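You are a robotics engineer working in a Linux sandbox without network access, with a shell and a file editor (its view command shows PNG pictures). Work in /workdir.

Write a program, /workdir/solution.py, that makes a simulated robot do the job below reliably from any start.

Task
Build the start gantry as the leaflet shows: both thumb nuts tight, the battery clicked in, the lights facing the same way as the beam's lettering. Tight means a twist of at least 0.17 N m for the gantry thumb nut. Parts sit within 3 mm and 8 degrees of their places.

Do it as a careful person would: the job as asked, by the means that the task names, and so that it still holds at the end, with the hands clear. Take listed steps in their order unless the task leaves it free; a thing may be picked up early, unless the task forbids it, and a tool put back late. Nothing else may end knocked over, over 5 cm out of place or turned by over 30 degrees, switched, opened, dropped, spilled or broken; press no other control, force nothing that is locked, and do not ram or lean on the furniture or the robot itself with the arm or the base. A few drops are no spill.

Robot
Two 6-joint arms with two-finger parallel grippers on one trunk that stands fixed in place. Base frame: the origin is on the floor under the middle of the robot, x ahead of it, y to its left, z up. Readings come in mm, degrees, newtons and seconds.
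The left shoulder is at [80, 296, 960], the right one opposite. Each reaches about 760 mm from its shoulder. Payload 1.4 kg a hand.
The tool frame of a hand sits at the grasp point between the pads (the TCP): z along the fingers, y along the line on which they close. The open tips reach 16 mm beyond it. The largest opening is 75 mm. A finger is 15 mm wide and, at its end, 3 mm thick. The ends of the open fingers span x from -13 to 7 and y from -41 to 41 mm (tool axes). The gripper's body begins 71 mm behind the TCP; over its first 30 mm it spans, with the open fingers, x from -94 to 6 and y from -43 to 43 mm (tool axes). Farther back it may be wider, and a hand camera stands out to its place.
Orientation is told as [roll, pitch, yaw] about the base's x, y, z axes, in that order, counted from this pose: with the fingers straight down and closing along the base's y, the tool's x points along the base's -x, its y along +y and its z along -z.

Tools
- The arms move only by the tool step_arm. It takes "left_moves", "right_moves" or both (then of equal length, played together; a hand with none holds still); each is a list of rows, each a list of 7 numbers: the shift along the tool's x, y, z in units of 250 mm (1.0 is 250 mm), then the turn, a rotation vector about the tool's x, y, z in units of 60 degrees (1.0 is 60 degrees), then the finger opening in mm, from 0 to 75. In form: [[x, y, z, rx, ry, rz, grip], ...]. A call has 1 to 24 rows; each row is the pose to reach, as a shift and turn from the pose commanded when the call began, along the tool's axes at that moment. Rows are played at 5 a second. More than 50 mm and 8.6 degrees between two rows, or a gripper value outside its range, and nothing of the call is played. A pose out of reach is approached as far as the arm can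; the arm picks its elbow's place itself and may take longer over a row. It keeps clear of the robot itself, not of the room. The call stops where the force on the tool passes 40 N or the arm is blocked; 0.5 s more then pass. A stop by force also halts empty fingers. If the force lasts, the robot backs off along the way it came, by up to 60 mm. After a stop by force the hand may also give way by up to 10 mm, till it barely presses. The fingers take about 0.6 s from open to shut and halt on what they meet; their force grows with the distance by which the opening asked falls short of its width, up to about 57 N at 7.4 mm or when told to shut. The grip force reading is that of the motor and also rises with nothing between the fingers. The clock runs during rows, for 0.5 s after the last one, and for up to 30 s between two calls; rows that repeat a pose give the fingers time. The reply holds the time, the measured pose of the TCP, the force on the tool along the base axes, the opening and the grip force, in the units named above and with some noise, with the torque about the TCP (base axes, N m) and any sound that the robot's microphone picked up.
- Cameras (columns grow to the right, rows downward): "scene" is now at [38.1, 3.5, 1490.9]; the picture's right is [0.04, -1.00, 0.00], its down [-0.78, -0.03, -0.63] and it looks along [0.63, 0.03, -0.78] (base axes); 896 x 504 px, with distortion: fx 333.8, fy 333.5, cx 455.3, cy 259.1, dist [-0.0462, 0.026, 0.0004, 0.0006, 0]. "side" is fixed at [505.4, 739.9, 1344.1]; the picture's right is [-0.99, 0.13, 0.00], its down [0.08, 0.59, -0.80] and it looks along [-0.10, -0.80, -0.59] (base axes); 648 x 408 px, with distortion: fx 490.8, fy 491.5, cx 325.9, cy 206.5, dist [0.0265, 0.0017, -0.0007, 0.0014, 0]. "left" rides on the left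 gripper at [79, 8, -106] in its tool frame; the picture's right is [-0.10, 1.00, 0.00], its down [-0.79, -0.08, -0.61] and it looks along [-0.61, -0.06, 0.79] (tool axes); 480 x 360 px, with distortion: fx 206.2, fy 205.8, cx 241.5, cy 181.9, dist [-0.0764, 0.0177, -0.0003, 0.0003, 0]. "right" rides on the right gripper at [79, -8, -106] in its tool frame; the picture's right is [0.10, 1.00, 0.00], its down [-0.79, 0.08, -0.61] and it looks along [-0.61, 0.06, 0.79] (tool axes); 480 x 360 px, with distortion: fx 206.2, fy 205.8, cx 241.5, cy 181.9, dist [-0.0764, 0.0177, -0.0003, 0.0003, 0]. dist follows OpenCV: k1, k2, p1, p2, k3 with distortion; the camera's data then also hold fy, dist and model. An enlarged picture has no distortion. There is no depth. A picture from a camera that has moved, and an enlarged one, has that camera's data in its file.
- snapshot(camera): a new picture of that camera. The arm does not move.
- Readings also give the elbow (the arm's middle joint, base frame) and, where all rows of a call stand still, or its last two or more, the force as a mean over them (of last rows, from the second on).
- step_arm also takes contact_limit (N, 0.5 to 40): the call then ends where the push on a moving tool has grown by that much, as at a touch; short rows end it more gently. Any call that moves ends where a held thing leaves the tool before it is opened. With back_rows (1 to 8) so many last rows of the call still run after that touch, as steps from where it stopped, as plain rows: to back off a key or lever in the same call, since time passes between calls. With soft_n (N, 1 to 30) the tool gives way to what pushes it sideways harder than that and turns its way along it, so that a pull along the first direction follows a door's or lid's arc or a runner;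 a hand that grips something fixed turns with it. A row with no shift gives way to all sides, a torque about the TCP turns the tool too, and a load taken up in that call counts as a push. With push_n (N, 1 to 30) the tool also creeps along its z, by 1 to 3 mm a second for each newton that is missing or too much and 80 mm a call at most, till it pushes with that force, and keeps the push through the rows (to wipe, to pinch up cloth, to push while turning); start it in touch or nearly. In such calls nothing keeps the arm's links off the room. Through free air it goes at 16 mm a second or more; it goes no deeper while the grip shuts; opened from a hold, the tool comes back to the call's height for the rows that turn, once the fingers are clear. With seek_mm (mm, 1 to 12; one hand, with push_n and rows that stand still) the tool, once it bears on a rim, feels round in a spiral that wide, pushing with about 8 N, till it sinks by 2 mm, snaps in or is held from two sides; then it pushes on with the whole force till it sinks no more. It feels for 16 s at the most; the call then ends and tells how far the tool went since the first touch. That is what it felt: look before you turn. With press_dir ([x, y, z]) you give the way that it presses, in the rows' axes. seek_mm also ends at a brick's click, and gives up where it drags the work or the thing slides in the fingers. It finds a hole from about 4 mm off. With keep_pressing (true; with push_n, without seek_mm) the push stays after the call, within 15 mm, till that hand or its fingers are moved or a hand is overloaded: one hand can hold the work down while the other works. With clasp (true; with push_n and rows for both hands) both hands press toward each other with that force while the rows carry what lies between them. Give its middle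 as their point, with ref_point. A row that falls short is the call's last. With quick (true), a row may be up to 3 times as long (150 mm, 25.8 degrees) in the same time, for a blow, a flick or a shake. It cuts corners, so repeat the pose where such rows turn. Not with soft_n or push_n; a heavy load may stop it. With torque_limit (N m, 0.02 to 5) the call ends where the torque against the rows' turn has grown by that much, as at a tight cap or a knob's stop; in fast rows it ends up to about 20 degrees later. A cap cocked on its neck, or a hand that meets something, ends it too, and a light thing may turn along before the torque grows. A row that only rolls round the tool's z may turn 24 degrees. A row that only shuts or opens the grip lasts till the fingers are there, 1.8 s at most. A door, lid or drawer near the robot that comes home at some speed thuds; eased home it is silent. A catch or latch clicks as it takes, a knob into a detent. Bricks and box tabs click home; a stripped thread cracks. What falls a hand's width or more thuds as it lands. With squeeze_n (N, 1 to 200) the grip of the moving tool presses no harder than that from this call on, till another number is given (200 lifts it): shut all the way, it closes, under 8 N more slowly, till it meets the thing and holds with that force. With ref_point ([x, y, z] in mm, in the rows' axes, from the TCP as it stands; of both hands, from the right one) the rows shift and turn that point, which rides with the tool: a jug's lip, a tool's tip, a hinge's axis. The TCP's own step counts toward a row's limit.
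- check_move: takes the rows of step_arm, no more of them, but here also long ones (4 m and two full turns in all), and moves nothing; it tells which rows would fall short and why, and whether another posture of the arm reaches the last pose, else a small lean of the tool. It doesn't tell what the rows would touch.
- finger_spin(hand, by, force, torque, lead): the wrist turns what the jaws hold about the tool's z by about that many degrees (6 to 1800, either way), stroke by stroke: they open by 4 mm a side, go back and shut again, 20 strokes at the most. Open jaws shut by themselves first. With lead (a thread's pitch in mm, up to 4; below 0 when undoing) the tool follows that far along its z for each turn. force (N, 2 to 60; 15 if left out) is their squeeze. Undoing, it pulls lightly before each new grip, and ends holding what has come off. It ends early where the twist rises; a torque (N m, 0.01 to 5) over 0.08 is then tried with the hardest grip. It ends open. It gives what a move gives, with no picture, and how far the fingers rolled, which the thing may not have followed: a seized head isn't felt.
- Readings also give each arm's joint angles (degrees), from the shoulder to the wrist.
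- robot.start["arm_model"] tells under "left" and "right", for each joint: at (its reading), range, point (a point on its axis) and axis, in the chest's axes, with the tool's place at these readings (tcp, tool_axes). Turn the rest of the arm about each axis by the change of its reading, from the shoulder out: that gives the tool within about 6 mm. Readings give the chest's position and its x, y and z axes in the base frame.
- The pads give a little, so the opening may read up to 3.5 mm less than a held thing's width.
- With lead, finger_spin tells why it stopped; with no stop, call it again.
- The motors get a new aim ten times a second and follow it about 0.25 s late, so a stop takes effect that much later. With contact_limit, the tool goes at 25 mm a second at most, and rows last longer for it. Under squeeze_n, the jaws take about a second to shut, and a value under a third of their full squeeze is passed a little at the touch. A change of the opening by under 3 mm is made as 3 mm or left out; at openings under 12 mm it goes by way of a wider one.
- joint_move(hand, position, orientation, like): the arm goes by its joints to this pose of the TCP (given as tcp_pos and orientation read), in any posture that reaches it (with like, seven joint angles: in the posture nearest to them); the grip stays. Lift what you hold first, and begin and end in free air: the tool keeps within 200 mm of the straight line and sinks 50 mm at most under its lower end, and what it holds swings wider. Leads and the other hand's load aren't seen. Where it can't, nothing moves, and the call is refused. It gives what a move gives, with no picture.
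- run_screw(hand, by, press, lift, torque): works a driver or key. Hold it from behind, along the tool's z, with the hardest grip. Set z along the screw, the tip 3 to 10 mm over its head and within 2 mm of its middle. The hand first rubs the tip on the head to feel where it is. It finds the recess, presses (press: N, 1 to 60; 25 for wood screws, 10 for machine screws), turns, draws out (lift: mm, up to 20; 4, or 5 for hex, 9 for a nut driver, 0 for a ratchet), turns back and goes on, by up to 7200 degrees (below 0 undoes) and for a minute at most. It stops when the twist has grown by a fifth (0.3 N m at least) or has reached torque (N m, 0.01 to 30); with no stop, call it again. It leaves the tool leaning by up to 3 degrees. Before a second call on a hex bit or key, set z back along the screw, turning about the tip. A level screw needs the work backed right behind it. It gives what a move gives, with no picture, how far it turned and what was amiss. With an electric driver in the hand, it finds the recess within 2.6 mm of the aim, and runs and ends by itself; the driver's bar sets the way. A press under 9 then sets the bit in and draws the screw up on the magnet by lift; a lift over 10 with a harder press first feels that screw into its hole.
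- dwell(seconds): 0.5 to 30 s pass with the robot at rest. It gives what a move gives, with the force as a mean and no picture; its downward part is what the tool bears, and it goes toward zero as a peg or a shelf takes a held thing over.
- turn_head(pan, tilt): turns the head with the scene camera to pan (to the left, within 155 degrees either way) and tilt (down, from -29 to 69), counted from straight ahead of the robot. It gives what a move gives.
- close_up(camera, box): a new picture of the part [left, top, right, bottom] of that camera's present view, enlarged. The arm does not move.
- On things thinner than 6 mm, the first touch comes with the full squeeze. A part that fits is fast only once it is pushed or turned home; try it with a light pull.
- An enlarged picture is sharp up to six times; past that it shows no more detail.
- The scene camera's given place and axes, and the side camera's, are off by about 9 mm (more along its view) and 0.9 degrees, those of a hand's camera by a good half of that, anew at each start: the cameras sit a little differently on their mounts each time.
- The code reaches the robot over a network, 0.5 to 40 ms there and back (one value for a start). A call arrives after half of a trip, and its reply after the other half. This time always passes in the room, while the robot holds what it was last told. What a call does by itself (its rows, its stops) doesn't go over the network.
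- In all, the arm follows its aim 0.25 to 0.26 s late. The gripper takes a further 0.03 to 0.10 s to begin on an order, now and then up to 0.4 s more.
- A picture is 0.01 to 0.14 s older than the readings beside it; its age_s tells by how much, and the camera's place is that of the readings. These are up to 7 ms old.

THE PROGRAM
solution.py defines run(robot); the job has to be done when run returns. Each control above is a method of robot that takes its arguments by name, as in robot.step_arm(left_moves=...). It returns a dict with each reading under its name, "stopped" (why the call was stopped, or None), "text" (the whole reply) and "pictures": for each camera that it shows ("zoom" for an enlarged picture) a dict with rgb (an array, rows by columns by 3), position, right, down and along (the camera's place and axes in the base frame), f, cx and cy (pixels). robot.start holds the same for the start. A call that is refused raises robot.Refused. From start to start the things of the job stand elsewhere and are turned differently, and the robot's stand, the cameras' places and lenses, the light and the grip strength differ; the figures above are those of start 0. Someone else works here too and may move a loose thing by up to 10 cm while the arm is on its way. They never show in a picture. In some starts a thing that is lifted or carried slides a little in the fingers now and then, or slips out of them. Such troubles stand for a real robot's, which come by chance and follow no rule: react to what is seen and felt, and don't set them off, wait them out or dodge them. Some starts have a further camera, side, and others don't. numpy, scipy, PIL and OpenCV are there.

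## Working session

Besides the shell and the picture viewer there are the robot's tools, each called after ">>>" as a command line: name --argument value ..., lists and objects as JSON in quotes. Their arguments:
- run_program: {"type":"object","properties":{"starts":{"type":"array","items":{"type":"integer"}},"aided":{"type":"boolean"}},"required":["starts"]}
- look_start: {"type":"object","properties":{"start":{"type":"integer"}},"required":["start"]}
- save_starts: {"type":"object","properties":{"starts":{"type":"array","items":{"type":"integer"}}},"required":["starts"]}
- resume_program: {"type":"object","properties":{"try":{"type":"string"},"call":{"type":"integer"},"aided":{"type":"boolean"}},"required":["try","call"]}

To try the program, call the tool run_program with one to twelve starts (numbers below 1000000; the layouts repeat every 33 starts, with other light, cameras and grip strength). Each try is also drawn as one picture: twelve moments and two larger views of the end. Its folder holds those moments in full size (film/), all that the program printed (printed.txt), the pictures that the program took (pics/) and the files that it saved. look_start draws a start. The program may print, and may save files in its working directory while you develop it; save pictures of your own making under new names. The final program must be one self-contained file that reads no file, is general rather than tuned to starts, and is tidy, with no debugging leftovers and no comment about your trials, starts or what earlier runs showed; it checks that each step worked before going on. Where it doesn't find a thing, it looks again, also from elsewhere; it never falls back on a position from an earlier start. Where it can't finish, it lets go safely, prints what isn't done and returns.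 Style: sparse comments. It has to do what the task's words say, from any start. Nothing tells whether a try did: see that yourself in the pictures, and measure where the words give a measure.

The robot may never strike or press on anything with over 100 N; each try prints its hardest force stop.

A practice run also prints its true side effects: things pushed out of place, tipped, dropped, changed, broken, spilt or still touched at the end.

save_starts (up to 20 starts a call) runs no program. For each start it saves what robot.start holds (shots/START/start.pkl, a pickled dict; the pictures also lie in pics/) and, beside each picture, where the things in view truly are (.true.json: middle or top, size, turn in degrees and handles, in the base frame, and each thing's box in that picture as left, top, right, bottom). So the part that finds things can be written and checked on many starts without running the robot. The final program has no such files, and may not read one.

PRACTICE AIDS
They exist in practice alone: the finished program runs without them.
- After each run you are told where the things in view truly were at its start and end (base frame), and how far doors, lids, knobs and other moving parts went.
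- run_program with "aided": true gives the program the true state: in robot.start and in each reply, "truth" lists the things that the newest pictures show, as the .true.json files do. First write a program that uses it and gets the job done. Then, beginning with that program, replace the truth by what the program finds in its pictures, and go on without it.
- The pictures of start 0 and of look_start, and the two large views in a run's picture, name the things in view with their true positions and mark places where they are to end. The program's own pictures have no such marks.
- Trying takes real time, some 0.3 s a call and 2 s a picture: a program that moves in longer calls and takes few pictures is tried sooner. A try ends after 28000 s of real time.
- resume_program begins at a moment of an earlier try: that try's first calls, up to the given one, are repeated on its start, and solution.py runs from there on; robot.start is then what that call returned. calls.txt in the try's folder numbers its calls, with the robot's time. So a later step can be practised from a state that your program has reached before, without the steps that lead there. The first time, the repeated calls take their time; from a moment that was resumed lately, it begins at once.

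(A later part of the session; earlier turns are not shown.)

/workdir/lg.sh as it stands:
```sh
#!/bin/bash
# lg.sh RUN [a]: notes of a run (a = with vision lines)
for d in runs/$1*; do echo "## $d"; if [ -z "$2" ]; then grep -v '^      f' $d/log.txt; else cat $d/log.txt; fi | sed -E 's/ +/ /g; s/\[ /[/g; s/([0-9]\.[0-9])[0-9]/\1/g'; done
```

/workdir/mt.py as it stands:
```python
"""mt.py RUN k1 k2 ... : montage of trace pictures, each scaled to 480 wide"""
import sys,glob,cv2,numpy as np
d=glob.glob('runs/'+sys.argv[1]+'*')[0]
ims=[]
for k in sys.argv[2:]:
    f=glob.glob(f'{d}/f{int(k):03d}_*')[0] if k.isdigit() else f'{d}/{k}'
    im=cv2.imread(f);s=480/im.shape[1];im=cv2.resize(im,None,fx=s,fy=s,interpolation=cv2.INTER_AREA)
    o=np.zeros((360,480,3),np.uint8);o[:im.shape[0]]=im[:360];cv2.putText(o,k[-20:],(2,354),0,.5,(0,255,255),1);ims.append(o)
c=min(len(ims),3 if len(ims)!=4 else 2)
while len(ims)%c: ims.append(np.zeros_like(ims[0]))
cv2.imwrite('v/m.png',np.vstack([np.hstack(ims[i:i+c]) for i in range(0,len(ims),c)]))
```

```bash
cd /workdir && ./lg.sh 023_start1/ | cut -c1-170 | tail -50
```

```text
## runs/023_start1/f395_tower2.jpg
## runs/023_start1/f396_tower2.jpg
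## runs/023_start1/f397_tower2.jpg
## runs/023_start1/f398_tower2.jpg
## runs/023_start1/f399_tower2.jpg
## runs/023_start1/f400_tower2.jpg
## runs/023_start1/f401_tower2.jpg
## runs/023_start1/f402_flag.jpg
## runs/023_start1/f403_flag.jpg
## runs/023_start1/f404_flag.jpg
## runs/023_start1/f405_flag.jpg
## runs/023_start1/f406_tower2.jpg
## runs/023_start1/f407_tower2.jpg
## runs/023_start1/f408_tower2.jpg
## runs/023_start1/f409_tower2.jpg
## runs/023_start1/f410_tower2.jpg
## runs/023_start1/f411_tower2.jpg
## runs/023_start1/f412_tower2.jpg
## runs/023_start1/f413_tower2.jpg
## runs/023_start1/f414_flag.jpg
## runs/023_start1/f415_flag.jpg
## runs/023_start1/f416_flag.jpg
## runs/023_start1/f417_flag.jpg
## runs/023_start1/f418_tower2.jpg
## runs/023_start1/f419_tower2.jpg
## runs/023_start1/f420_tower2.jpg
## runs/023_start1/f421_tower2.jpg
## runs/023_start1/f422_tower2.jpg
## runs/023_start1/f423_tower2.jpg
## runs/023_start1/f424_tower2.jpg
## runs/023_start1/f425_tower2.jpg
## runs/023_start1/f426_flag.jpg
## runs/023_start1/f427_flag.jpg
## runs/023_start1/f428_flag.jpg
## runs/023_start1/f429_flag.jpg
## runs/023_start1/f430_tower2.jpg
## runs/023_start1/f431_tower2.jpg
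## runs/023_start1/f432_tower2.jpg
## runs/023_start1/f433_tower2.jpg
## runs/023_start1/f434_tower2.jpg
## runs/023_start1/f435_tower2.jpg
## runs/023_start1/f436_tower2.jpg
## runs/023_start1/f437_tower2.jpg
## runs/023_start1/film
## runs/023_start1/film.png
## runs/023_start1/log.pkl
## runs/023_start1/log.txt
## runs/023_start1/pics
## runs/023_start1/printed.txt
## runs/023_start1/solution.pygrep: runs/023_start1/calls.txt/log.txt: Not a directory
grep: runs/023_start1/ck0000_get_ready.pkl/log.txt: Not a directory
grep: runs/023_start1/ck0048_make_room.pkl/log.txt: Not a directory
grep: runs/023_start1/ck0334_steptower1.pkl/log.txt: Not a directory
grep: runs/023_start1/ck0409_steptower2.pkl/log.txt: Not a directory
grep: runs/023_start1/f001_table.jpg/log.txt: Not a directory
grep: runs/023_start1/f002_leaflet.jpg/log.txt: Not a directory
grep: runs/023_start1/f003_base.jpg/log.txt: Not a directory
grep: runs/023_start1/f004_base.jpg/log.txt: Not a directory
grep: runs/023_start1/f005_base.jpg/log.txt: Not a directory
grep: runs/023_start1/f006_base.jpg/log.txt: Not a directory
grep: runs/023_start1/f007_beam.jpg/log.txt: Not a directory
grep: runs/023_start1/f008_rack.jpg/log.txt: Not a directory
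grep: runs/023_start1/f009_battery.jpg/log.txt: Not a directory
grep: runs/023_start1/f010_battery.jpg/log.txt: Not a directory
grep: runs/023_start1/f011_battery.jpg/log.txt: Not a directory
grep: runs/023_start1/f012_flag.jpg/log.txt: Not a directory
grep: runs/023_start1/f013_redlight.jpg/log.txt: Not a directory
grep: runs/023_start1/f014_yellowlight.jpg/log.txt: Not a directory
grep: runs/023_start1/f015_yellowlight.jpg/log.txt: Not a directory
grep: runs/023_start1/f016_greenlight.jpg/log.txt: Not a directory
grep: runs/023_start1/f017_tower1.jpg/log.txt: Not a directory
grep: runs/023_start1/f018_tower2.jpg/log.txt: Not a directory
grep: runs/023_start1/f019_nut1.jpg/log.txt: Not a directory
grep: runs/023_start1/f020_nut2.jpg/log.txt: Not a directory
grep: runs/023_start1/f021_left.jpg/log.txt: Not a directory
grep: runs/023_start1/f022_base.jpg/log.txt: Not a directory
grep: runs/023_start1/f023_left.jpg/log.txt: Not a directory
grep: runs/023_start1/f024_base.jpg/log.txt: Not a directory
grep: runs/023_start1/f025_left.jpg/log.txt: Not a directory
grep: runs/023_start1/f026_base.jpg/log.txt: Not a directory
grep: runs/023_start1/f027_right.jpg/log.txt: Not a directory
grep: runs/023_start1/f028_base.jpg/log.txt: Not a directory
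grep: runs/023_start1/f029_right.jpg/log.txt: Not a directory
grep: runs/023_start1/f030_base.jpg/log.txt: Not a directory
grep: runs/023_start1/f031_right.jpg/log.txt: Not a directory
grep: runs/023_start1/f032_base.jpg/log.txt: Not a directory
grep: runs/023_start1/f033_tower1.jpg/log.txt: Not a directory
grep: runs/023_start1/f034_tower1.jpg/log.txt: Not a directory
grep: runs/023_start1/f035_tower1.jpg/log.txt: Not a directory
grep: runs/023_start1/f036_tower1.jpg/log.txt: Not a directory
grep: runs/023_start1/f037_tower1.jpg/log.txt: Not a directory
grep: runs/023_start1/f038_tower1.jpg/log.txt: Not a directory
grep: runs/023_start1/f039_tower1.jpg/log.txt: Not a directory
grep: runs/023_start1/f040_tower1.jpg/log.txt: Not a directory
grep: runs/023_start1/f041_tower1.jpg/log.txt: Not a directory
grep: runs/023_start1/f042_tower1.jpg/log.txt: Not a directory
grep: runs/023_start1/f043_tower1.jpg/log.txt: Not a directory
grep: runs/023_start1/f044_tower1.jpg/log.txt: Not a directory
grep: runs/023_start1/f045_tower1.jpg/log.txt: Not a directory
grep: runs/023_start1/f046_tower1.jpg/log.txt: Not a directory
grep: runs/023_start1/f047_tower1.jpg/log.txt: Not a directory
grep: runs/023_start1/f048_tower1.jpg/log.txt: Not a directory
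grep: runs/023_start1/f049_tower1.jpg/log.txt: Not a directory
grep: runs/023_start1/f050_tower1.jpg/log.txt: Not a directory
grep: runs/023_start1/f051_tower1.jpg/log.txt: Not a directory
grep: runs/023_start1/f052_tower1.jpg/log.txt: Not a directory
grep: runs/023_start1/f053_tower1.jpg/log.txt: Not a directory
grep: runs/023_start1/f054_tower1.jpg/log.txt: Not a directory
grep: runs/023_start1/f055_tower1.jpg/log.txt: Not a directory
grep: runs/023_start1/f056_flag.jpg/log.txt: Not a directory
grep: runs/023_start1/f057_flag.jpg/log.txt: Not a directory
grep: runs/023_start1/f058_flag.jpg/log.txt: Not a directory
grep: runs/023_start1/f059_flag.jpg/log.txt: Not a directory
grep: runs/023_start1/f060_flag.jpg/log.txt: Not a directory
grep: runs/023_start1/f061_flag.jpg/log.txt: Not a directory
grep: runs/023_start1/f062_flag.jpg/log.txt: Not a directory
grep: runs/023_start1/f063_flag.jpg/log.txt: Not a directory
grep: runs/023_start1/f064_flag.jpg/log.txt: Not a directory
grep: runs/023_start1/f065_flag.jpg/log.txt: Not a directory
grep: runs/023_start1/f066_flag.jpg/log.txt: Not a directory
grep: runs/023_start1/f067_flag.jpg/log.txt: Not a directory
grep: runs/023_start1/f068_flag.jpg/log.txt: Not a directory
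grep: runs/023_start1/f069_flag.jpg/log.txt: Not a directory
grep: runs/023_start1/f070_flag.jpg/log.txt: Not a directory
grep: runs/023_start1/f071_flag.jpg/log.txt: Not a directory
grep: runs/023_start1/f072_flag.jpg/log.txt: Not a directory
grep: runs/023_start1/f073_flag.jpg/log.txt: Not a directory
grep: runs/023_start1/f074_flag.jpg/log.txt: Not a directory
grep: runs/023_start1/f075_flag.jpg/log.txt: Not a directory
grep: runs/023_start1/f076_flag.jpg/log.txt: Not a directory
grep: runs/023_start1/f077_flag.jpg/log.txt: Not a directory
grep: runs/023_start1/f078_flag.jpg/log.txt: Not a directory
grep: runs/023_start1/f079_greenlight.jpg/log.txt: Not a directory
grep: runs/023_start1/f080_greenlight.jpg/log.txt: Not a directory
grep: runs/023_start1/f081_flag.jpg/log.txt: Not a directory
grep: runs/023_start1/f082_flag.jpg/log.txt: Not a directory
grep: runs/023_start1/f083_flag.jpg/log.txt: Not a directory
grep: runs/023_start1/f084_flag.jpg/log.txt: Not a directory
grep: runs/023_start1/f085_flag.jpg/log.txt: Not a directory
grep: runs/023_start1/f086_base.jpg/log.txt: Not a directory
grep: runs/023_start1/f087_redlight.jpg/log.txt: Not a directory
grep: runs/023_start1/f088_redlight.jpg/log.txt: Not a directory
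grep: runs/023_start1/f089_redlight.jpg/log.txt: Not a directory
grep: runs/023_start1/f090_flag.jpg/log.txt: Not a directory
grep: runs/023_start1/f091_flag.jpg/log.txt: Not a directory
grep: runs/023_start1/f092_flag.jpg/log.txt: Not a directory
grep: runs/023_start1/f093_flag.jpg/log.txt: Not a directory
grep: runs/023_start1/f094_flag.jpg/log.txt: Not a directory
grep: runs/023_start1/f095_flag.jpg/log.txt: Not a directory
grep: runs/023_start1/f096_nut2.jpg/log.txt: Not a directory
grep: runs/023_start1/f097_nut2.jpg/log.txt: Not a directory
grep: runs/023_start1/f098_nut2.jpg/log.txt: Not a directory
grep: runs/023_start1/f099_nut2.jpg/log.txt: Not a directory
grep: runs/023_start1/f100_redlight.jpg/log.txt: Not a directory
grep: runs/023_start1/f101_greenlight.jpg/log.txt: Not a directory
grep: runs/023_start1/f102_nut2.jpg/log.txt: Not a directory
grep: runs/023_start1/f103_flag.jpg/log.txt: Not a directory
grep: runs/023_start1/f104_flag.jpg/log.txt: Not a directory
grep: runs/023_start1/f105_flag.jpg/log.txt: Not a directory
grep: runs/023_start1/f106_flag.jpg/log.txt: Not a directory
grep: runs/023_start1/f107_base.jpg/log.txt: Not a directory
grep: runs/023_start1/f108_flag.jpg/log.txt: Not a directory
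grep: runs/023_start1/f109_flag.jpg/log.txt: Not a directory
grep: runs/023_start1/f110_flag.jpg/log.txt: Not a directory
grep: runs/023_start1/f111_flag.jpg/log.txt: Not a directory
grep: runs/023_start1/f112_flag.jpg/log.txt: Not a directory
grep: runs/023_start1/f113_flag.jpg/log.txt: Not a directory
grep: runs/023_start1/f114_flag.jpg/log.txt: Not a directory
grep: runs/023_start1/f115_flag.jpg/log.txt: Not a directory
grep: runs/023_start1/f116_flag.jpg/log.txt: Not a directory
grep: runs/023_start1/f117_flag.jpg/log.txt: Not a directory
grep: runs/023_start1/f118_flag.jpg/log.txt: Not a directory
grep: runs/023_start1/f119_flag.jpg/log.txt: Not a directory
grep: runs/023_start1/f120_flag.jpg/log.txt: Not a directory
grep: runs/023_start1/f121_flag.jpg/log.txt: Not a directory
grep: runs/023_start1/f122_base.jpg/log.txt: Not a directory
grep: runs/023_start1/f123_flag.jpg/log.txt: Not a directory
grep: runs/023_start1/f124_flag.jpg/log.txt: Not a directory
grep: runs/023_start1/f125_flag.jpg/log.txt: Not a directory
grep: runs/023_start1/f126_flag.jpg/log.txt: Not a directory
grep: runs/023_start1/f127_flag.jpg/log.txt: Not a directory
grep: runs/023_start1/f128_flag.jpg/log.txt: Not a directory
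grep: runs/023_start1/f129_flag.jpg/log.txt: Not a directory
grep: runs/023_start1/f130_flag.jpg/log.txt: Not a directory
grep: runs/023_start1/f131_flag.jpg/log.txt: Not a directory
grep: runs/023_start1/f132_flag.jpg/log.txt: Not a directory
grep: runs/023_start1/f133_flag.jpg/log.txt: Not a directory
grep: runs/023_start1/f134_flag.jpg/log.txt: Not a directory
grep: runs/023_start1/f135_flag.jpg/log.txt: Not a directory
grep: runs/023_start1/f136_flag.jpg/log.txt: Not a directory
grep: runs/023_start1/f137_nut2.jpg/log.txt: Not a directory
grep: runs/023_start1/f138_nut2.jpg/log.txt: Not a directory
grep: runs/023_start1/f139_greenlight.jpg/log.txt: Not a directory
grep: runs/023_start1/f140_nut2.jpg/log.txt: Not a directory
grep: runs/023_start1/f141_nut2.jpg/log.txt: Not a directory
grep: runs/023_start1/f142_nut2.jpg/log.txt: Not a directory
grep: runs/023_start1/f143_nut2.jpg/log.txt: Not a directory
grep: runs/023_start1/f144_nut2.jpg/log.txt: Not a directory
grep: runs/023_start1/f145_yellowlight.jpg/log.txt: Not a directory
grep: runs/023_start1/f146_nut2.jpg/log.txt: Not a directory
grep: runs/023_start1/f147_nut2.jpg/log.txt: Not a directory
grep: runs/023_start1/f148_beam.jpg/log.txt: Not a directory
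grep: runs/023_start1/f149_beam.jpg/log.txt: Not a directory
grep: runs/023_start1/f150_beam.jpg/log.txt: Not a directory
grep: runs/023_start1/f151_beam.jpg/log.txt: Not a directory
grep: runs/023_start1/f152_beam.jpg/log.txt: Not a directory
grep: runs/023_start1/f153_beam.jpg/log.txt: Not a directory
grep: runs/023_start1/f154_base.jpg/log.txt: Not a directory
grep: runs/023_start1/f155_nut1.jpg/log.txt: Not a directory
grep: runs/023_start1/f156_nut1.jpg/log.txt: Not a directory
grep: runs/023_start1/f157_nut1.jpg/log.txt: Not a directory
grep: runs/023_start1/f158_beam.jpg/log.txt: Not a directory
grep: runs/023_start1/f159_yellowlight.jpg/log.txt: Not a directory
grep: runs/023_start1/f160_yellowlight.jpg/log.txt: Not a directory
grep: runs/023_start1/f161_greenlight.jpg/log.txt: Not a directory
grep: runs/023_start1/f162_nut1.jpg/log.txt: Not a directory
grep: runs/023_start1/f163_nut2.jpg/log.txt: Not a directory
grep: runs/023_start1/f164_flag.jpg/log.txt: Not a directory
grep: runs/023_start1/f165_flag.jpg/log.txt: Not a directory
grep: runs/023_start1/f166_flag.jpg/log.txt: Not a directory
grep: runs/023_start1/f167_flag.jpg/log.txt: Not a directory
grep: runs/023_start1/f168_tower2.jpg/log.txt: Not a directory
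grep: runs/023_start1/f169_tower2.jpg/log.txt: Not a directory
grep: runs/023_start1/f170_tower2.jpg/log.txt: Not a directory
grep: runs/023_start1/f171_tower2.jpg/log.txt: Not a directory
grep: runs/023_start1/f172_base.jpg/log.txt: Not a directory
grep: runs/023_start1/f173_base.jpg/log.txt: Not a directory
grep: runs/023_start1/f174_base.jpg/log.txt: Not a directory
grep: runs/023_start1/f175_greenlight.jpg/log.txt: Not a directory
grep: runs/023_start1/f176_base.jpg/log.txt: Not a directory
grep: runs/023_start1/f177_base.jpg/log.txt: Not a directory
grep: runs/023_start1/f178_base.jpg/log.txt: Not a directory
grep: runs/023_start1/f179_base.jpg/log.txt: Not a directory
grep: runs/023_start1/f180_base.jpg/log.txt: Not a directory
grep: runs/023_start1/f181_greenlight.jpg/log.txt: Not a directory
grep: runs/023_start1/f182_tower1.jpg/log.txt: Not a directory
grep: runs/023_start1/f183_tower1.jpg/log.txt: Not a directory
grep: runs/023_start1/f184_tower1.jpg/log.txt: Not a directory
grep: runs/023_start1/f185_tower1.jpg/log.txt: Not a directory
grep: runs/023_start1/f186_tower1.jpg/log.txt: Not a directory
grep: runs/023_start1/f187_tower1.jpg/log.txt: Not a directory
grep: runs/023_start1/f188_base.jpg/log.txt: Not a directory
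grep: runs/023_start1/f189_base.jpg/log.txt: Not a directory
grep: runs/023_start1/f190_base.jpg/log.txt: Not a directory
grep: runs/023_start1/f191_tower1.jpg/log.txt: Not a directory
grep: runs/023_start1/f192_base.jpg/log.txt: Not a directory
grep: runs/023_start1/f193_tower1.jpg/log.txt: Not a directory
grep: runs/023_start1/f194_base.jpg/log.txt: Not a directory
grep: runs/023_start1/f195_tower1.jpg/log.txt: Not a directory
grep: runs/023_start1/f196_base.jpg/log.txt: Not a directory
grep: runs/023_start1/f197_tower1.jpg/log.txt: Not a directory
grep: runs/023_start1/f198_base.jpg/log.txt: Not a directory
grep: runs/023_start1/f199_tower1.jpg/log.txt: Not a directory
grep: runs/023_start1/f200_base.jpg/log.txt: Not a directory
grep: runs/023_start1/f201_tower1.jpg/log.txt: Not a directory
grep: runs/023_start1/f202_base.jpg/log.txt: Not a directory
grep: runs/023_start1/f203_tower1.jpg/log.txt: Not a directory
grep: runs/023_start1/f204_base.jpg/log.txt: Not a directory
grep: runs/023_start1/f205_tower1.jpg/log.txt: Not a directory
grep: runs/023_start1/f206_base.jpg/log.txt: Not a directory
grep: runs/023_start1/f207_tower1.jpg/log.txt: Not a directory
grep: runs/023_start1/f208_base.jpg/log.txt: Not a directory
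grep: runs/023_start1/f209_tower1.jpg/log.txt: Not a directory
grep: runs/023_start1/f210_base.jpg/log.txt: Not a directory
grep: runs/023_start1/f211_tower1.jpg/log.txt: Not a directory
grep: runs/023_start1/f212_base.jpg/log.txt: Not a directory
grep: runs/023_start1/f213_tower1.jpg/log.txt: Not a directory
grep: runs/023_start1/f214_base.jpg/log.txt: Not a directory
grep: runs/023_start1/f215_tower1.jpg/log.txt: Not a directory
grep: runs/023_start1/f216_base.jpg/log.txt: Not a directory
grep: runs/023_start1/f217_tower1.jpg/log.txt: Not a directory
grep: runs/023_start1/f218_base.jpg/log.txt: Not a directory
grep: runs/023_start1/f219_tower1.jpg/log.txt: Not a directory
grep: runs/023_start1/f220_base.jpg/log.txt: Not a directory
grep: runs/023_start1/f221_tower1.jpg/log.txt: Not a directory
grep: runs/023_start1/f222_base.jpg/log.txt: Not a directory
grep: runs/023_start1/f223_tower1.jpg/log.txt: Not a directory
grep: runs/023_start1/f224_base.jpg/log.txt: Not a directory
grep: runs/023_start1/f225_tower1.jpg/log.txt: Not a directory
grep: runs/023_start1/f226_tower2.jpg/log.txt: Not a directory
grep: runs/023_start1/f227_tower2.jpg/log.txt: Not a directory
grep: runs/023_start1/f228_tower2.jpg/log.txt: Not a directory
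grep: runs/023_start1/f229_tower2.jpg/log.txt: Not a directory
grep: runs/023_start1/f230_tower2.jpg/log.txt: Not a directory
grep: runs/023_start1/f231_tower2.jpg/log.txt: Not a directory
grep: runs/023_start1/f232_flag.jpg/log.txt: Not a directory
grep: runs/023_start1/f233_flag.jpg/log.txt: Not a directory
grep: runs/023_start1/f234_flag.jpg/log.txt: Not a directory
grep: runs/023_start1/f235_flag.jpg/log.txt: Not a directory
grep: runs/023_start1/f236_tower2.jpg/log.txt: Not a directory
grep: runs/023_start1/f237_tower2.jpg/log.txt: Not a directory
grep: runs/023_start1/f238_tower2.jpg/log.txt: Not a directory
grep: runs/023_start1/f239_tower2.jpg/log.txt: Not a directory
grep: runs/023_start1/f240_tower2.jpg/log.txt: Not a directory
grep: runs/023_start1/f241_tower2.jpg/log.txt: Not a directory
grep: runs/023_start1/f242_flag.jpg/log.txt: Not a directory
grep: runs/023_start1/f243_flag.jpg/log.txt: Not a directory
grep: runs/023_start1/f244_flag.jpg/log.txt: Not a directory
grep: runs/023_start1/f245_flag.jpg/log.txt: Not a directory
grep: runs/023_start1/f246_tower2.jpg/log.txt: Not a directory
grep: runs/023_start1/f247_tower2.jpg/log.txt: Not a directory
grep: runs/023_start1/f248_tower2.jpg/log.txt: Not a directory
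grep: runs/023_start1/f249_tower2.jpg/log.txt: Not a directory
grep: runs/023_start1/f250_tower2.jpg/log.txt: Not a directory
grep: runs/023_start1/f251_tower2.jpg/log.txt: Not a directory
grep: runs/023_start1/f252_tower2.jpg/log.txt: Not a directory
grep: runs/023_start1/f253_tower2.jpg/log.txt: Not a directory
grep: runs/023_start1/f254_flag.jpg/log.txt: Not a directory
grep: runs/023_start1/f255_flag.jpg/log.txt: Not a directory
grep: runs/023_start1/f256_flag.jpg/log.txt: Not a directory
grep: runs/023_start1/f257_flag.jpg/log.txt: Not a directory
grep: runs/023_start1/f258_tower2.jpg/log.txt: Not a directory
grep: runs/023_start1/f259_tower2.jpg/log.txt: Not a directory
grep: runs/023_start1/f260_tower2.jpg/log.txt: Not a directory
grep: runs/023_start1/f261_tower2.jpg/log.txt: Not a directory
grep: runs/023_start1/f262_tower2.jpg/log.txt: Not a directory
grep: runs/023_start1/f263_tower2.jpg/log.txt: Not a directory
grep: runs/023_start1/f264_tower2.jpg/log.txt: Not a directory
grep: runs/023_start1/f265_tower2.jpg/log.txt: Not a directory
grep: runs/023_start1/f266_flag.jpg/log.txt: Not a directory
grep: runs/023_start1/f267_flag.jpg/log.txt: Not a directory
grep: runs/023_start1/f268_flag.jpg/log.txt: Not a directory
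grep: runs/023_start1/f269_flag.jpg/log.txt: Not a directory
grep: runs/023_start1/f270_tower2.jpg/log.txt: Not a directory
grep: runs/023_start1/f271_tower2.jpg/log.txt: Not a directory
grep: runs/023_start1/f272_tower2.jpg/log.txt: Not a directory
grep: runs/023_start1/f273_tower2.jpg/log.txt: Not a directory
grep: runs/023_start1/f274_tower2.jpg/log.txt: Not a directory
grep: runs/023_start1/f275_tower2.jpg/log.txt: Not a directory
grep: runs/023_start1/f276_tower2.jpg/log.txt: Not a directory
grep: runs/023_start1/f277_tower2.jpg/log.txt: Not a directory
grep: runs/023_start1/f278_tower2.jpg/log.txt: Not a directory
grep: runs/023_start1/f279_flag.jpg/log.txt: Not a directory
grep: runs/023_start1/f280_flag.jpg/log.txt: Not a directory
grep: runs/023_start1/f281_flag.jpg/log.txt: Not a directory
grep: runs/023_start1/f282_flag.jpg/log.txt: Not a directory
grep: runs/023_start1/f283_tower2.jpg/log.txt: Not a directory
grep: runs/023_start1/f284_tower2.jpg/log.txt: Not a directory
grep: runs/023_start1/f285_tower2.jpg/log.txt: Not a directory
grep: runs/023_start1/f286_tower2.jpg/log.txt: Not a directory
grep: runs/023_start1/f287_tower2.jpg/log.txt: Not a directory
grep: runs/023_start1/f288_tower2.jpg/log.txt: Not a directory
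grep: runs/023_start1/f289_tower2.jpg/log.txt: Not a directory
grep: runs/023_start1/f290_tower2.jpg/log.txt: Not a directory
grep: runs/023_start1/f291_flag.jpg/log.txt: Not a directory
grep: runs/023_start1/f292_flag.jpg/log.txt: Not a directory
grep: runs/023_start1/f293_flag.jpg/log.txt: Not a directory
grep: runs/023_start1/f294_flag.jpg/log.txt: Not a directory
grep: runs/023_start1/f295_tower2.jpg/log.txt: Not a directory
grep: runs/023_start1/f296_tower2.jpg/log.txt: Not a directory
grep: runs/023_start1/f297_tower2.jpg/log.txt: Not a directory
grep: runs/023_start1/f298_tower2.jpg/log.txt: Not a directory
grep: runs/023_start1/f299_tower2.jpg/log.txt: Not a directory
grep: runs/023_start1/f300_tower2.jpg/log.txt: Not a directory
grep: runs/023_start1/f301_tower2.jpg/log.txt: Not a directory
grep: runs/023_start1/f302_tower2.jpg/log.txt: Not a directory
grep: runs/023_start1/f303_flag.jpg/log.txt: Not a directory
grep: runs/023_start1/f304_flag.jpg/log.txt: Not a directory
grep: runs/023_start1/f305_flag.jpg/log.txt: Not a directory
grep: runs/023_start1/f306_flag.jpg/log.txt: Not a directory
grep: runs/023_start1/f307_tower2.jpg/log.txt: Not a directory
grep: runs/023_start1/f308_tower2.jpg/log.txt: Not a directory
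grep: runs/023_start1/f309_tower2.jpg/log.txt: Not a directory
grep: runs/023_start1/f310_tower2.jpg/log.txt: Not a directory
grep: runs/023_start1/f311_tower2.jpg/log.txt: Not a directory
grep: runs/023_start1/f312_tower2.jpg/log.txt: Not a directory
grep: runs/023_start1/f313_tower2.jpg/log.txt: Not a directory
grep: runs/023_start1/f314_tower2.jpg/log.txt: Not a directory
grep: runs/023_start1/f315_flag.jpg/log.txt: Not a directory
grep: runs/023_start1/f316_flag.jpg/log.txt: Not a directory
grep: runs/023_start1/f317_flag.jpg/log.txt: Not a directory
grep: runs/023_start1/f318_flag.jpg/log.txt: Not a directory
grep: runs/023_start1/f319_tower2.jpg/log.txt: Not a directory
grep: runs/023_start1/f320_tower2.jpg/log.txt: Not a directory
grep: runs/023_start1/f321_tower2.jpg/log.txt: Not a directory
grep: runs/023_start1/f322_tower2.jpg/log.txt: Not a directory
grep: runs/023_start1/f323_tower2.jpg/log.txt: Not a directory
grep: runs/023_start1/f324_tower2.jpg/log.txt: Not a directory
grep: runs/023_start1/f325_tower2.jpg/log.txt: Not a directory
grep: runs/023_start1/f326_tower2.jpg/log.txt: Not a directory
grep: runs/023_start1/f327_flag.jpg/log.txt: Not a directory
grep: runs/023_start1/f328_flag.jpg/log.txt: Not a directory
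grep: runs/023_start1/f329_flag.jpg/log.txt: Not a directory
grep: runs/023_start1/f330_flag.jpg/log.txt: Not a directory
grep: runs/023_start1/f331_tower2.jpg/log.txt: Not a directory
grep: runs/023_start1/f332_tower2.jpg/log.txt: Not a directory
grep: runs/023_start1/f333_tower2.jpg/log.txt: Not a directory
grep: runs/023_start1/f334_tower2.jpg/log.txt: Not a directory
grep: runs/023_start1/f335_tower2.jpg/log.txt: Not a directory
grep: runs/023_start1/f336_tower2.jpg/log.txt: Not a directory
grep: runs/023_start1/f337_tower2.jpg/log.txt: Not a directory
grep: runs/023_start1/f338_tower2.jpg/log.txt: Not a directory
grep: runs/023_start1/f339_tower2.jpg/log.txt: Not a directory
grep: runs/023_start1/f340_flag.jpg/log.txt: Not a directory
grep: runs/023_start1/f341_flag.jpg/log.txt: Not a directory
grep: runs/023_start1/f342_flag.jpg/log.txt: Not a directory
grep: runs/023_start1/f343_flag.jpg/log.txt: Not a directory
grep: runs/023_start1/f344_tower2.jpg/log.txt: Not a directory
grep: runs/023_start1/f345_tower2.jpg/log.txt: Not a directory
grep: runs/023_start1/f346_tower2.jpg/log.txt: Not a directory
grep: runs/023_start1/f347_tower2.jpg/log.txt: Not a directory
grep: runs/023_start1/f348_tower2.jpg/log.txt: Not a directory
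grep: runs/023_start1/f349_tower2.jpg/log.txt: Not a directory
grep: runs/023_start1/f350_tower2.jpg/log.txt: Not a directory
grep: runs/023_start1/f351_tower2.jpg/log.txt: Not a directory
grep: runs/023_start1/f352_tower2.jpg/log.txt: Not a directory
grep: runs/023_start1/f353_flag.jpg/log.txt: Not a directory
grep: runs/023_start1/f354_flag.jpg/log.txt: Not a directory
grep: runs/023_start1/f355_flag.jpg/log.txt: Not a directory
grep: runs/023_start1/f356_flag.jpg/log.txt: Not a directory
grep: runs/023_start1/f357_tower2.jpg/log.txt: Not a directory
grep: runs/023_start1/f358_tower2.jpg/log.txt: Not a directory
grep: runs/023_start1/f359_tower2.jpg/log.txt: Not a directory
grep: runs/023_start1/f360_tower2.jpg/log.txt: Not a directory
grep: runs/023_start1/f361_tower2.jpg/log.txt: Not a directory
grep: runs/023_start1/f362_tower2.jpg/log.txt: Not a directory
grep: runs/023_start1/f363_tower2.jpg/log.txt: Not a directory
grep: runs/023_start1/f364_tower2.jpg/log.txt: Not a directory
grep: runs/023_start1/f365_flag.jpg/log.txt: Not a directory
grep: runs/023_start1/f366_flag.jpg/log.txt: Not a directory
grep: runs/023_start1/f367_flag.jpg/log.txt: Not a directory
grep: runs/023_start1/f368_flag.jpg/log.txt: Not a directory
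grep: runs/023_start1/f369_tower2.jpg/log.txt: Not a directory
grep: runs/023_start1/f370_tower2.jpg/log.txt: Not a directory
grep: runs/023_start1/f371_tower2.jpg/log.txt: Not a directory
grep: runs/023_start1/f372_tower2.jpg/log.txt: Not a directory
grep: runs/023_start1/f373_tower2.jpg/log.txt: Not a directory
grep: runs/023_start1/f374_tower2.jpg/log.txt: Not a directory
grep: runs/023_start1/f375_tower2.jpg/log.txt: Not a directory
grep: runs/023_start1/f376_tower2.jpg/log.txt: Not a directory
grep: runs/023_start1/f377_flag.jpg/log.txt: Not a directory
grep: runs/023_start1/f378_flag.jpg/log.txt: Not a directory
grep: runs/023_start1/f379_flag.jpg/log.txt: Not a directory
grep: runs/023_start1/f380_flag.jpg/log.txt: Not a directory
grep: runs/023_start1/f381_tower2.jpg/log.txt: Not a directory
grep: runs/023_start1/f382_tower2.jpg/log.txt: Not a directory
grep: runs/023_start1/f383_tower2.jpg/log.txt: Not a directory
grep: runs/023_start1/f384_tower2.jpg/log.txt: Not a directory
grep: runs/023_start1/f385_tower2.jpg/log.txt: Not a directory
grep: runs/023_start1/f386_tower2.jpg/log.txt: Not a directory
grep: runs/023_start1/f387_tower2.jpg/log.txt: Not a directory
grep: runs/023_start1/f388_tower2.jpg/log.txt: Not a directory
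grep: runs/023_start1/f389_tower2.jpg/log.txt: Not a directory
grep: runs/023_start1/f390_flag.jpg/log.txt: Not a directory
grep: runs/023_start1/f391_flag.jpg/log.txt: Not a directory
grep: runs/023_start1/f392_flag.jpg/log.txt: Not a directory
grep: runs/023_start1/f393_flag.jpg/log.txt: Not a directory
grep: runs/023_start1/f394_tower2.jpg/log.txt: Not a directory
grep: runs/023_start1/f395_tower2.jpg/log.txt: Not a directory
grep: runs/023_start1/f396_tower2.jpg/log.txt: Not a directory
grep: runs/023_start1/f397_tower2.jpg/log.txt: Not a directory
grep: runs/023_start1/f398_tower2.jpg/log.txt: Not a directory
grep: runs/023_start1/f399_tower2.jpg/log.txt: Not a directory
grep: runs/023_start1/f400_tower2.jpg/log.txt: Not a directory
grep: runs/023_start1/f401_tower2.jpg/log.txt: Not a directory
grep: runs/023_start1/f402_flag.jpg/log.txt: Not a directory
grep: runs/023_start1/f403_flag.jpg/log.txt: Not a directory
grep: runs/023_start1/f404_flag.jpg/log.txt: Not a directory
grep: runs/023_start1/f405_flag.jpg/log.txt: Not a directory
grep: runs/023_start1/f406_tower2.jpg/log.txt: Not a directory
grep: runs/023_start1/f407_tower2.jpg/log.txt: Not a directory
grep: runs/023_start1/f408_tower2.jpg/log.txt: Not a directory
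grep: runs/023_start1/f409_tower2.jpg/log.txt: Not a directory
grep: runs/023_start1/f410_tower2.jpg/log.txt: Not a directory
grep: runs/023_start1/f411_tower2.jpg/log.txt: Not a directory
grep: runs/023_start1/f412_tower2.jpg/log.txt: Not a directory
grep: runs/023_start1/f413_tower2.jpg/log.txt: Not a directory
grep: runs/023_start1/f414_flag.jpg/log.txt: Not a directory
grep: runs/023_start1/f415_flag.jpg/log.txt: Not a directory
grep: runs/023_start1/f416_flag.jpg/log.txt: Not a directory
grep: runs/023_start1/f417_flag.jpg/log.txt: Not a directory
grep: runs/023_start1/f418_tower2.jpg/log.txt: Not a directory
grep: runs/023_start1/f419_tower2.jpg/log.txt: Not a directory
grep: runs/023_start1/f420_tower2.jpg/log.txt: Not a directory
grep: runs/023_start1/f421_tower2.jpg/log.txt: Not a directory
grep: runs/023_start1/f422_tower2.jpg/log.txt: Not a directory
grep: runs/023_start1/f423_tower2.jpg/log.txt: Not a directory
grep: runs/023_start1/f424_tower2.jpg/log.txt: Not a directory
grep: runs/023_start1/f425_tower2.jpg/log.txt: Not a directory
grep: runs/023_start1/f426_flag.jpg/log.txt: Not a directory
grep: runs/023_start1/f427_flag.jpg/log.txt: Not a directory
grep: runs/023_start1/f428_flag.jpg/log.txt: Not a directory
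grep: runs/023_start1/f429_flag.jpg/log.txt: Not a directory
grep: runs/023_start1/f430_tower2.jpg/log.txt: Not a directory
grep: runs/023_start1/f431_tower2.jpg/log.txt: Not a directory
grep: runs/023_start1/f432_tower2.jpg/log.txt: Not a directory
grep: runs/023_start1/f433_tower2.jpg/log.txt: Not a directory
grep: runs/023_start1/f434_tower2.jpg/log.txt: Not a directory
grep: runs/023_start1/f435_tower2.jpg/log.txt: Not a directory
grep: runs/023_start1/f436_tower2.jpg/log.txt: Not a directory
grep: runs/023_start1/f437_tower2.jpg/log.txt: Not a directory
grep: runs/023_start1/film/log.txt: No such file or directory
grep: runs/023_start1/film.png/log.txt: Not a directory
grep: runs/023_start1/log.pkl/log.txt: Not a directory
grep: runs/023_start1/log.txt/log.txt: Not a directory
grep: runs/023_start1/pics/log.txt: No such file or directory
grep: runs/023_start1/printed.txt/log.txt: Not a directory
grep: runs/023_start1/solution.py/log.txt: Not a directory
```

```bash
cd /workdir && ./lg.sh 023_start2 | cut -c1-170 | tail -32; ./lg.sh 023_start6 a | cut -c1-170 | tail -32
```

```text
 325 [339] width 25.5 of 26 force 50.1
 330 [344] witness merit 0.9 of 34 from [-179.3 -208.9 191.8]
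 337 [357] aligned 1 [-0.1 0.3 34.7 -0.0 -0.2 -0.0] way [0.1 -0.0] sd [0.2 0.2 0.2 0.0 0.2 0.0]
 339 [358] sunk [0.2 0.2 21.4 1.1 -1.1 -0.0]
 339 [362] seen [0.3 0.5 21.6 1.1 -1.0 0.0]
 341 [367] lowered [-0.2 0.0 0.2 0.3 -0.2 0.1]
 343 [372] pressed [-0.0 0.0 -0.1 0.3 -0.2 0.1]
 349 [380] seated True [-0.1 0. -0.1 -0.3 -0.0 0.1]
 349 [381] == nut 1: right cost 2.7 tilt 30 stop None
 364 [392] width 24.1 of 25.2 force 50.1
 370 [397] witness merit 0.9 of 15 from [-37.5 226.7 56.4]
 383 [418] aligned 2 [0.1 -0.4 12.8 -0.2 0.7 -0.1] way [0.1 0.0] sd [0.3 0.2 0.2 0.2 0.2 0.6 ]
 385 [419] sunk [-0.4 0.1 7.9 0.3 1.0 -0.1]
 390 [420] wiggled [-0.4 0.2 7.7 0.3 1.0 -0.2]
 390 [424] seen [-0.1 -0.2 8.5 0.2 0.9 -0.4]
 394 [435] aligned 1 [0.2 -0.1 13.9 0.1 -0.0 0.3] way [0.1 0.0] sd [0.2 0.1 0.2 0.1 0.1 0.5]
 395 [436] sunk [-0.2 0.5 8.3 0.7 0.4 0.3]
 400 [437] wiggled [-0.2 0.6 7.9 0.8 0.4 0.1]
 400 [441] seen [-0.0 0.3 8.5 0.7 0.3 0.0]
 403 [449] TROUBLE the nut 1 was not seen over its place
 411 [456] witness merit 0.9 of 16 from [-64.9 217.1 67.2]
 421 [471] TROUBLE the nut 1 was not seen over its place
 429 [478] witness merit 0.9 of 16 from [-64.8 217.1 67.2]
 439 [493] TROUBLE the nut 1 was not seen over its place
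 447 [500] witness merit 0.9 of 16 from [-64.8 217.2 67.2]
 455 [514] TROUBLE the nut 1 was not seen over its place
 464 [521] witness merit 0.9 of 16 from [-64.8 217.2 67.2 ]
 477 [540] TROUBLE the nut 1 was not seen over its place
 485 [547] witness merit 0.9 of 16 from [-64.8 217.2 67.1]
 495 [562] TROUBLE the nut 1 was not seen over its place
 503 [569] witness merit 0.9 of 16 from [-64.8 217.2 67.1]
 514 [586] TROUBLE the nut 1 was not seen over its place
 f051 111 t141 right flag b0.8 c-0.4 L628 [0.7 0.5 0.1 0.2 -0.1 0. ]
 141 [111] TROUBLE the flag is no longer there
 148 [116] == staging flag blocking False later 13.24886648838378 right 13.3 to [329.7 -285.1 749. ]
 f052 118 t154 right flag b0.8 c0.7 L640 [-0.2 -0.9 -0.3 0.4 0.4 -0. ] id
 f053 118 t154 right flag b0.8 c0.7 L641 [-0.2 -0.9 -0.2 -0. 0.1 -0.1]
 f054 121 t156 right flag b0.8 c0.4 L635 [0.5 0.4 0. 0.2 -0. -0. ]
 f055 123 t158 right flag b0.8 c-0.4 L629 [0.1 0. -0. 0.2 0. -0. ]
 158 [123] TROUBLE the flag is no longer there
 164 [128] == staging flag blocking False later 13.26453736837735 right 13.3 to [329.7 -285.1 749. ]
 f056 130 t170 right flag b0.8 c0.7 L640 [-0.4 -1. -0.1 0.6 0.3 -0.1] id
 f057 130 t170 right flag b0.8 c0.7 L641 [-0.4 -1. -0.1 -0. 0.1 -0.1]
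 f058 133 t173 right flag b0.8 c0.4 L633 [-0. 0.3 -0.1 0.2 0.1 0. ]
 f059 135 t175 right flag b0.8 c-0.4 L629 [0.3 0. 0. 0.2 -0. -0. ]
 175 [135] TROUBLE the flag is no longer there
 181 [140] == staging flag blocking False later 13.2727068467145 right 13.3 to [329.7 -285.1 749. ]
 f060 142 t187 right flag b0.8 c0.7 L640 [0.4 -0.7 0.2 0.5 0.2 -0.1] id
 f061 142 t187 right flag b0.8 c0.7 L641 [0.4 -0.7 0.2 0. -0. -0.1]
 f062 145 t190 right flag b0.8 c0.4 L633 [-0.1 0.5 -0. 0.2 0. 0. ]
 f063 147 t191 right flag b0.8 c-0.3 L628 [0.2 -0.2 0. 0.2 -0. 0. ]
 191 [147] TROUBLE the flag is no longer there
 198 [152] == staging flag blocking False later 13.27866774174117 right 13.3 to [329.7 -285.1 749. ]
 f064 154 t203 right flag b0.8 c0.7 L641 [-0.2 -0. 0. 0.3 0.3 0. ] id
 f065 154 t203 right flag b0.8 c0.7 L641 [-0.2 -0. 0.1 0.1 0.1 -0. ]
 f066 157 t206 right flag b0.8 c0.4 L632 [-0.1 0.5 -0.3 0.1 0.1 0.1]
 f067 159 t208 right flag b0.8 c-0.3 L629 [0.5 0.2 0.1 0.1 -0.1 0. ]
 208 [159] TROUBLE the flag is no longer there
 214 [164] == staging flag blocking False later 13.28373950042529 right 13.3 to [329.7 -285.1 749. ]
 f068 166 t220 right flag b0.8 c0.7 L641 [-0. -0.7 0.2 0.2 0.3 -0.1] id
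 f069 166 t220 right flag b0.8 c0.7 L641 [0. -0.6 0.2 -0. 0.1 -0.1]
 f070 169 t222 right flag b0.8 c0.4 L634 [0.3 0.3 -0.2 0.1 -0. 0. ]
 f071 171 t224 right flag b0.8 c-0.3 L629 [0.1 0.3 0.1 0.1 -0. 0.1]
 224 [171] TROUBLE the flag is no longer there
```

```bash
cd /workdir && cat > lg.sh <<'E'
#!/bin/bash
# lg.sh RUN START [a]: notes of a run (a = with vision lines)
f=runs/$1_start$2/log.txt; [ -f $f ] || { echo "no $f"; exit; }
if [ -z "$3" ]; then grep -v '^      f' $f; else cat $f; fi | sed -E 's/ +/ /g; s/\[ /[/g; s/([0-9]\.[0-9])[0-9]+/\1/g' | cut -c1-150
E
sed -i "s#^d=glob.glob.*#d='runs/%s_start%s'%tuple(sys.argv[1].split(':'))#" mt.py
./lg.sh 023 1 | grep -E '==|TROUBLE|SAYS|leaving|put down' | head -30; echo; ./lg.sh 023 2 a | sed -n '/ 400 /,/TROUBLE/p' | head -20; ./lg.sh 023 11 | grep -A14 '== nut 1' | head -24
```

```text
 63 [50] == staging tower 1 blocking True later None left 4.7 to [400. -180. 740.]
 66 [57] TROUBLE the tower 1 does not lie as expected
 72 [62] == staging tower 1 blocking True later None left 4.7 to [400. -180. 740.]
 76 [66] TROUBLE the tower 1 does not lie as expected
 81 [71] == staging tower 1 blocking True later None left 4.7 to [400. -180. 740.]
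 85 [78] TROUBLE the tower 1 does not lie as expected
 91 [83] == staging tower 1 blocking True later None left 4.7 to [400. -180. 740.]
 95 [89] TROUBLE the tower 1 does not lie as expected
 100 [93] == staging flag blocking False later 12.7 right 14.0 to [392.9 -187.7 740. ]
 108 [100] TROUBLE the flag does not lie as expected
 116 [105] == staging flag blocking False later 12.7 right 14.0 to [392.9 -187.7 740. ]
 125 [112] TROUBLE the flag does not lie as expected
 132 [117] == staging flag blocking False later 12.7 right 14.0 to [392.9 -187.7 740. ]
 141 [124] TROUBLE the flag does not lie as expected
 149 [129] == staging flag blocking False later 12.7 right 14.0 to [392.9 -187.7 740. ]
 182 [158] put down at height 1.3 off [-5.5 -0.8 1.4 -0.3 1.3 0.1]
 186 [167] == nut 2 blocks beam: left 7.7 to [400. -180. 739.5]
 209 [173] TROUBLE the nut 2 does not lie as expected
 220 [191] == staging flag blocking False later 13.5 right 13.8 to [409.7 -245.1 749. ]
 229 [198] TROUBLE the flag does not lie as expected
 240 [213] == staging flag blocking False later 13.5 right 13.9 to [409.7 -245.1 749. ]
 248 [220] TROUBLE the flag does not lie as expected
 255 [228] == nut 2 blocks beam: right 7.8 to [380. -380. 739.5]
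 303 [252] put down at height -3.7 off [-6.7 1.3 -3.1 0.2 1.7 -0.0]
 307 [256] leaving flag None
 307 [256] == staging beam blocking True later None left 5.8 to [460. 220. 740.]
 338 [280] put down at height -0.6 off [-2.9 -0.0 -0.2 -0.0 0.7 -0.1]
 342 [284] leaving beam None
 406 [335] leaving beam None
 406 [335] leaving flag None

 400 [437] wiggled [-0.2 0.6 7.9 0.8 0.4 0.1]
 f233 439 t400 right base b0.8 c0.8 L1926 [-0.7 -0.2 -1.1 -0. 0.1 0.1]
 f234 439 t400 right nut 1 b0.6 c0.1 L131 [0.3 0.2 -0.1 0. -0.1 -0. ]
 f235 441 t400 left base b0.8 c0.9 L141 [0.1 0.1 -0. 0. 0. -0.1]
 f236 441 t400 left nut 1 b0.2 c-0.4 L82 [-0.1 -0.1 0.3 -0. 0. 0. ]
 400 [441] seen [-0.0 0.3 8.5 0.7 0.3 0.0]
 f237 445 t403 right base b0.8 c0.8 L1943 [0.4 0.8 0. 0. -0. -0. ]
 f238 445 t403 right nut 1 b0.5 c0.1 L131 [0.3 0.2 -0.1 0.1 -0.2 -0. ]
 f239 447 t403 left base b0.8 c0.9 L166 [0.1 -0.1 -0.1 -0. 0. -0.1]
 f240 447 t403 left nut 1 b0.1 c-0.4 L83 [-0.1 -0.1 0.5 -0.1 0. 0. ]
 f241 449 t403 scene base b0.8 c0.8 L2966 [0.4 -0.1 0.7 0.1 -0.3 -0.3]
 403 [449] TROUBLE the nut 1 was not seen over its place
 376 [395] == nut 1: left cost 2.7 tilt 15 stop None
 385 [399] ['nut 2'] seem gone in left camera
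 392 [407] width 24.5 of 25.2 force 55.1
 398 [412] witness merit 0.4 of 2 from [-11.8 -227.5 73.2 ]
 416 [442] aligned 3 [-0.4 -0.5 12.5 -0.0 0.1 0.0] way [0.1 -0.0] sd [0.2 0.2 0.3 0.1 0.2 0.5]
 418 [443] sunk [-0.1 0.2 7.7 0.6 -0.1 0.0]
 423 [444] wiggled [-0.3 0.2 7.5 0.6 -0.1 -0.1]
 423 [448] seen [-0.3 -0.1 8.2 0.4 -0.0 -0.1]
 429 [465] aligned 2 [-0.3 -0.7 13.2 -0.2 0.2 -0. ] way [0.1 -0.0] sd [0.2 0.1 0.2 0.1 0.1 0.5]
 431 [466] sunk [0.0 0.2 7.9 0.5 -0.1 0. ]
 435 [467] wiggled [0.1 0.2 7.7 0.5 -0.1 -0.1]
 435 [471] seen [-0.0 0.0 8.2 0.4 -0.0 -0.1]
 440 [483] aligned 1 [-0.8 -0.6 13.7 -0.1 0.2 0.4 ] way [0.1 -0.0] sd [0.2 0.1 0.2 0.1 0.1 0.5]
 442 [484] sunk [-0.7 0.5 7.7 0.7 -0.0 0.3]
 447 [485] wiggled [-0.5 0.4 7.5 0.7 -0.0 -0.2]
```

```bash
cd /workdir && python3 mt.py 023:2 234 236 238 240 239 233; cp v/m.png v/m1.png; ./lg.sh 023 1 a | sed -n '/ 63 \[50/,/ 66 \[57/p'; ./lg.sh 023 1 a | sed -n '/ 100 \[93/,/ 108 \[100/p';  ./lg.sh 023 1 a | sed -n '/ 186 \[167/,/ 209 \[173/p'; ./lg.sh 023 1 a | grep -A12 '== tower 2' | head -16; ./lg.sh 023 2 | grep -B3 -A22 '== nut 1' | head -0; grep -h -A12 '== nut 1' runs/017_start7/log.txt | grep -v '^      f' | cut -c1-120 | head
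```

```text
 63 [50] site [370. 60.] 90 cost 8.9 from [569.6 57.1]
 63 [50] == staging tower 1 blocking True later None left 4.7 to [400. -180. 740.]
 f033 52 t66 left tower 1 b0.1 c0.3 L173 [41.9 43.7 12.9 104.2 -41.3 107.6] id
 f034 52 t66 left tower 1 b0.3 c0.2 L285 [-4. -11.6 13.4 -0.1 -0.3 8.2]
 f035 54 t66 left tower 1 b0.6 c0.7 L280 [0. 0. 0. 0. 0. 0.] id
 f036 55 t66 left tower 1 b0.3 c0.5 L159 [0. 0. 0. 0. 0. 0.] id
 f037 56 t66 left tower 1 b0.6 c0.6 L249 [0. 0. 0. 0. 0. 0.] id
 f038 57 t66 left tower 1 b0.4 c0.7 L264 [0. 0. 0. 0. 0. 0.] id
 66 [57] TROUBLE the tower 1 does not lie as expected
 100 [93] == staging flag blocking False later 12.7 right 14.0 to [392.9 -187.7 740. ]
 f056 95 t108 right flag b0.3 c-0.2 L174 [2.6 15.6 -1.9 0.8 0.4 -172. ] id
 f057 95 t108 right flag b0.3 c-0.6 L151 [-3.3 5.3 2.2 -0.2 1. 0.8]
 f058 97 t108 right flag b0.6 c0.3 L177 [0. 0. 0. 0. 0. 0.] id
 f059 98 t108 right flag b0.2 c0.1 L147 [0. 0. 0. 0. 0. 0.] id
 f060 99 t108 right flag b0.2 c0.1 L152 [0. 0. 0. 0. 0. 0.] id
 f061 100 t108 right flag b0.0 c-1.0 L13 [0. 0. 0. 0. 0. 0.] id
 108 [100] TROUBLE the flag does not lie as expected
 186 [167] == nut 2 blocks beam: left 7.7 to [400. -180. 739.5]
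 f096 170 t209 left nut 2 b0.2 c0.0 L134 [5.8 26. 8.9 7.8 -121.4 113.2] id
 f097 170 t209 left nut 2 b0.1 c-0.9 L151 [0.7 4.9 0.4 0.3 0. -0.8]
 f098 172 t209 left nut 2 b0.6 c0.9 L149 [0. 0. 0. 0. 0. 0.] id
 f099 173 t209 left nut 2 b0.7 c0.9 L122 [0. 0. 0. 0. 0. 0.] id
 209 [173] TROUBLE the nut 2 does not lie as expected
 466 [411] == tower 2: right cost 3.0 tilt 45 stop None
 f226 414 t473 right tower 2 b0.0 c-1.0 L89 [-33.3 -191.4 -12.2 -88.5 16.6 2.4] id
 f227 414 t473 right tower 2 b0.0 c-1.0 L189 [0.5 -0.4 0. 0. -0.1 0.1]
 f228 416 t473 right tower 2 b0.4 c0.5 L300 [0. 0. 0. 0. 0. 0.] id
 f229 417 t473 right tower 2 b0.3 c0.3 L293 [0. 0. 0. 0. 0. 0.] id
 f230 418 t473 right tower 2 b0.1 c-0.1 L111 [0. 0. 0. 0. 0. 0.] id
 f231 419 t473 right tower 2 b0.3 c0.2 L299 [0. 0. 0. 0. 0. 0.] id
 473 [419] TROUBLE the tower 2 does not lie as expected
 476 [422] ['flag'] seem gone in scene camera
 f232 423 t476 scene flag b0.4 c0.3 L370 [34.4 378.1 -8.3 -45.2 -76.1 32.3] id
 f233 424 t476 scene flag b0.5 c0.5 L511 [-2.3 -27.7 3.4 -0. 1.4 0.8] id
 f234 425 t476 scene flag b0.2 c0.3 L378 [-11. 127.2 -10.4 -37.1 -83.7 43.5] id
 f235 426 t476 scene flag b0.2 c-0.5 L119 [-52.9 83.3 -9.1 -42.8 -82. 42.3] id
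--
 476 [428] == tower 2: left cost 1.3 tilt 45 stop None
 f238 431 t486 left tower 2 b0.1 c-0.0 L274 [95.2 47.4 12.2 52.9 -80. 59.2] id
```

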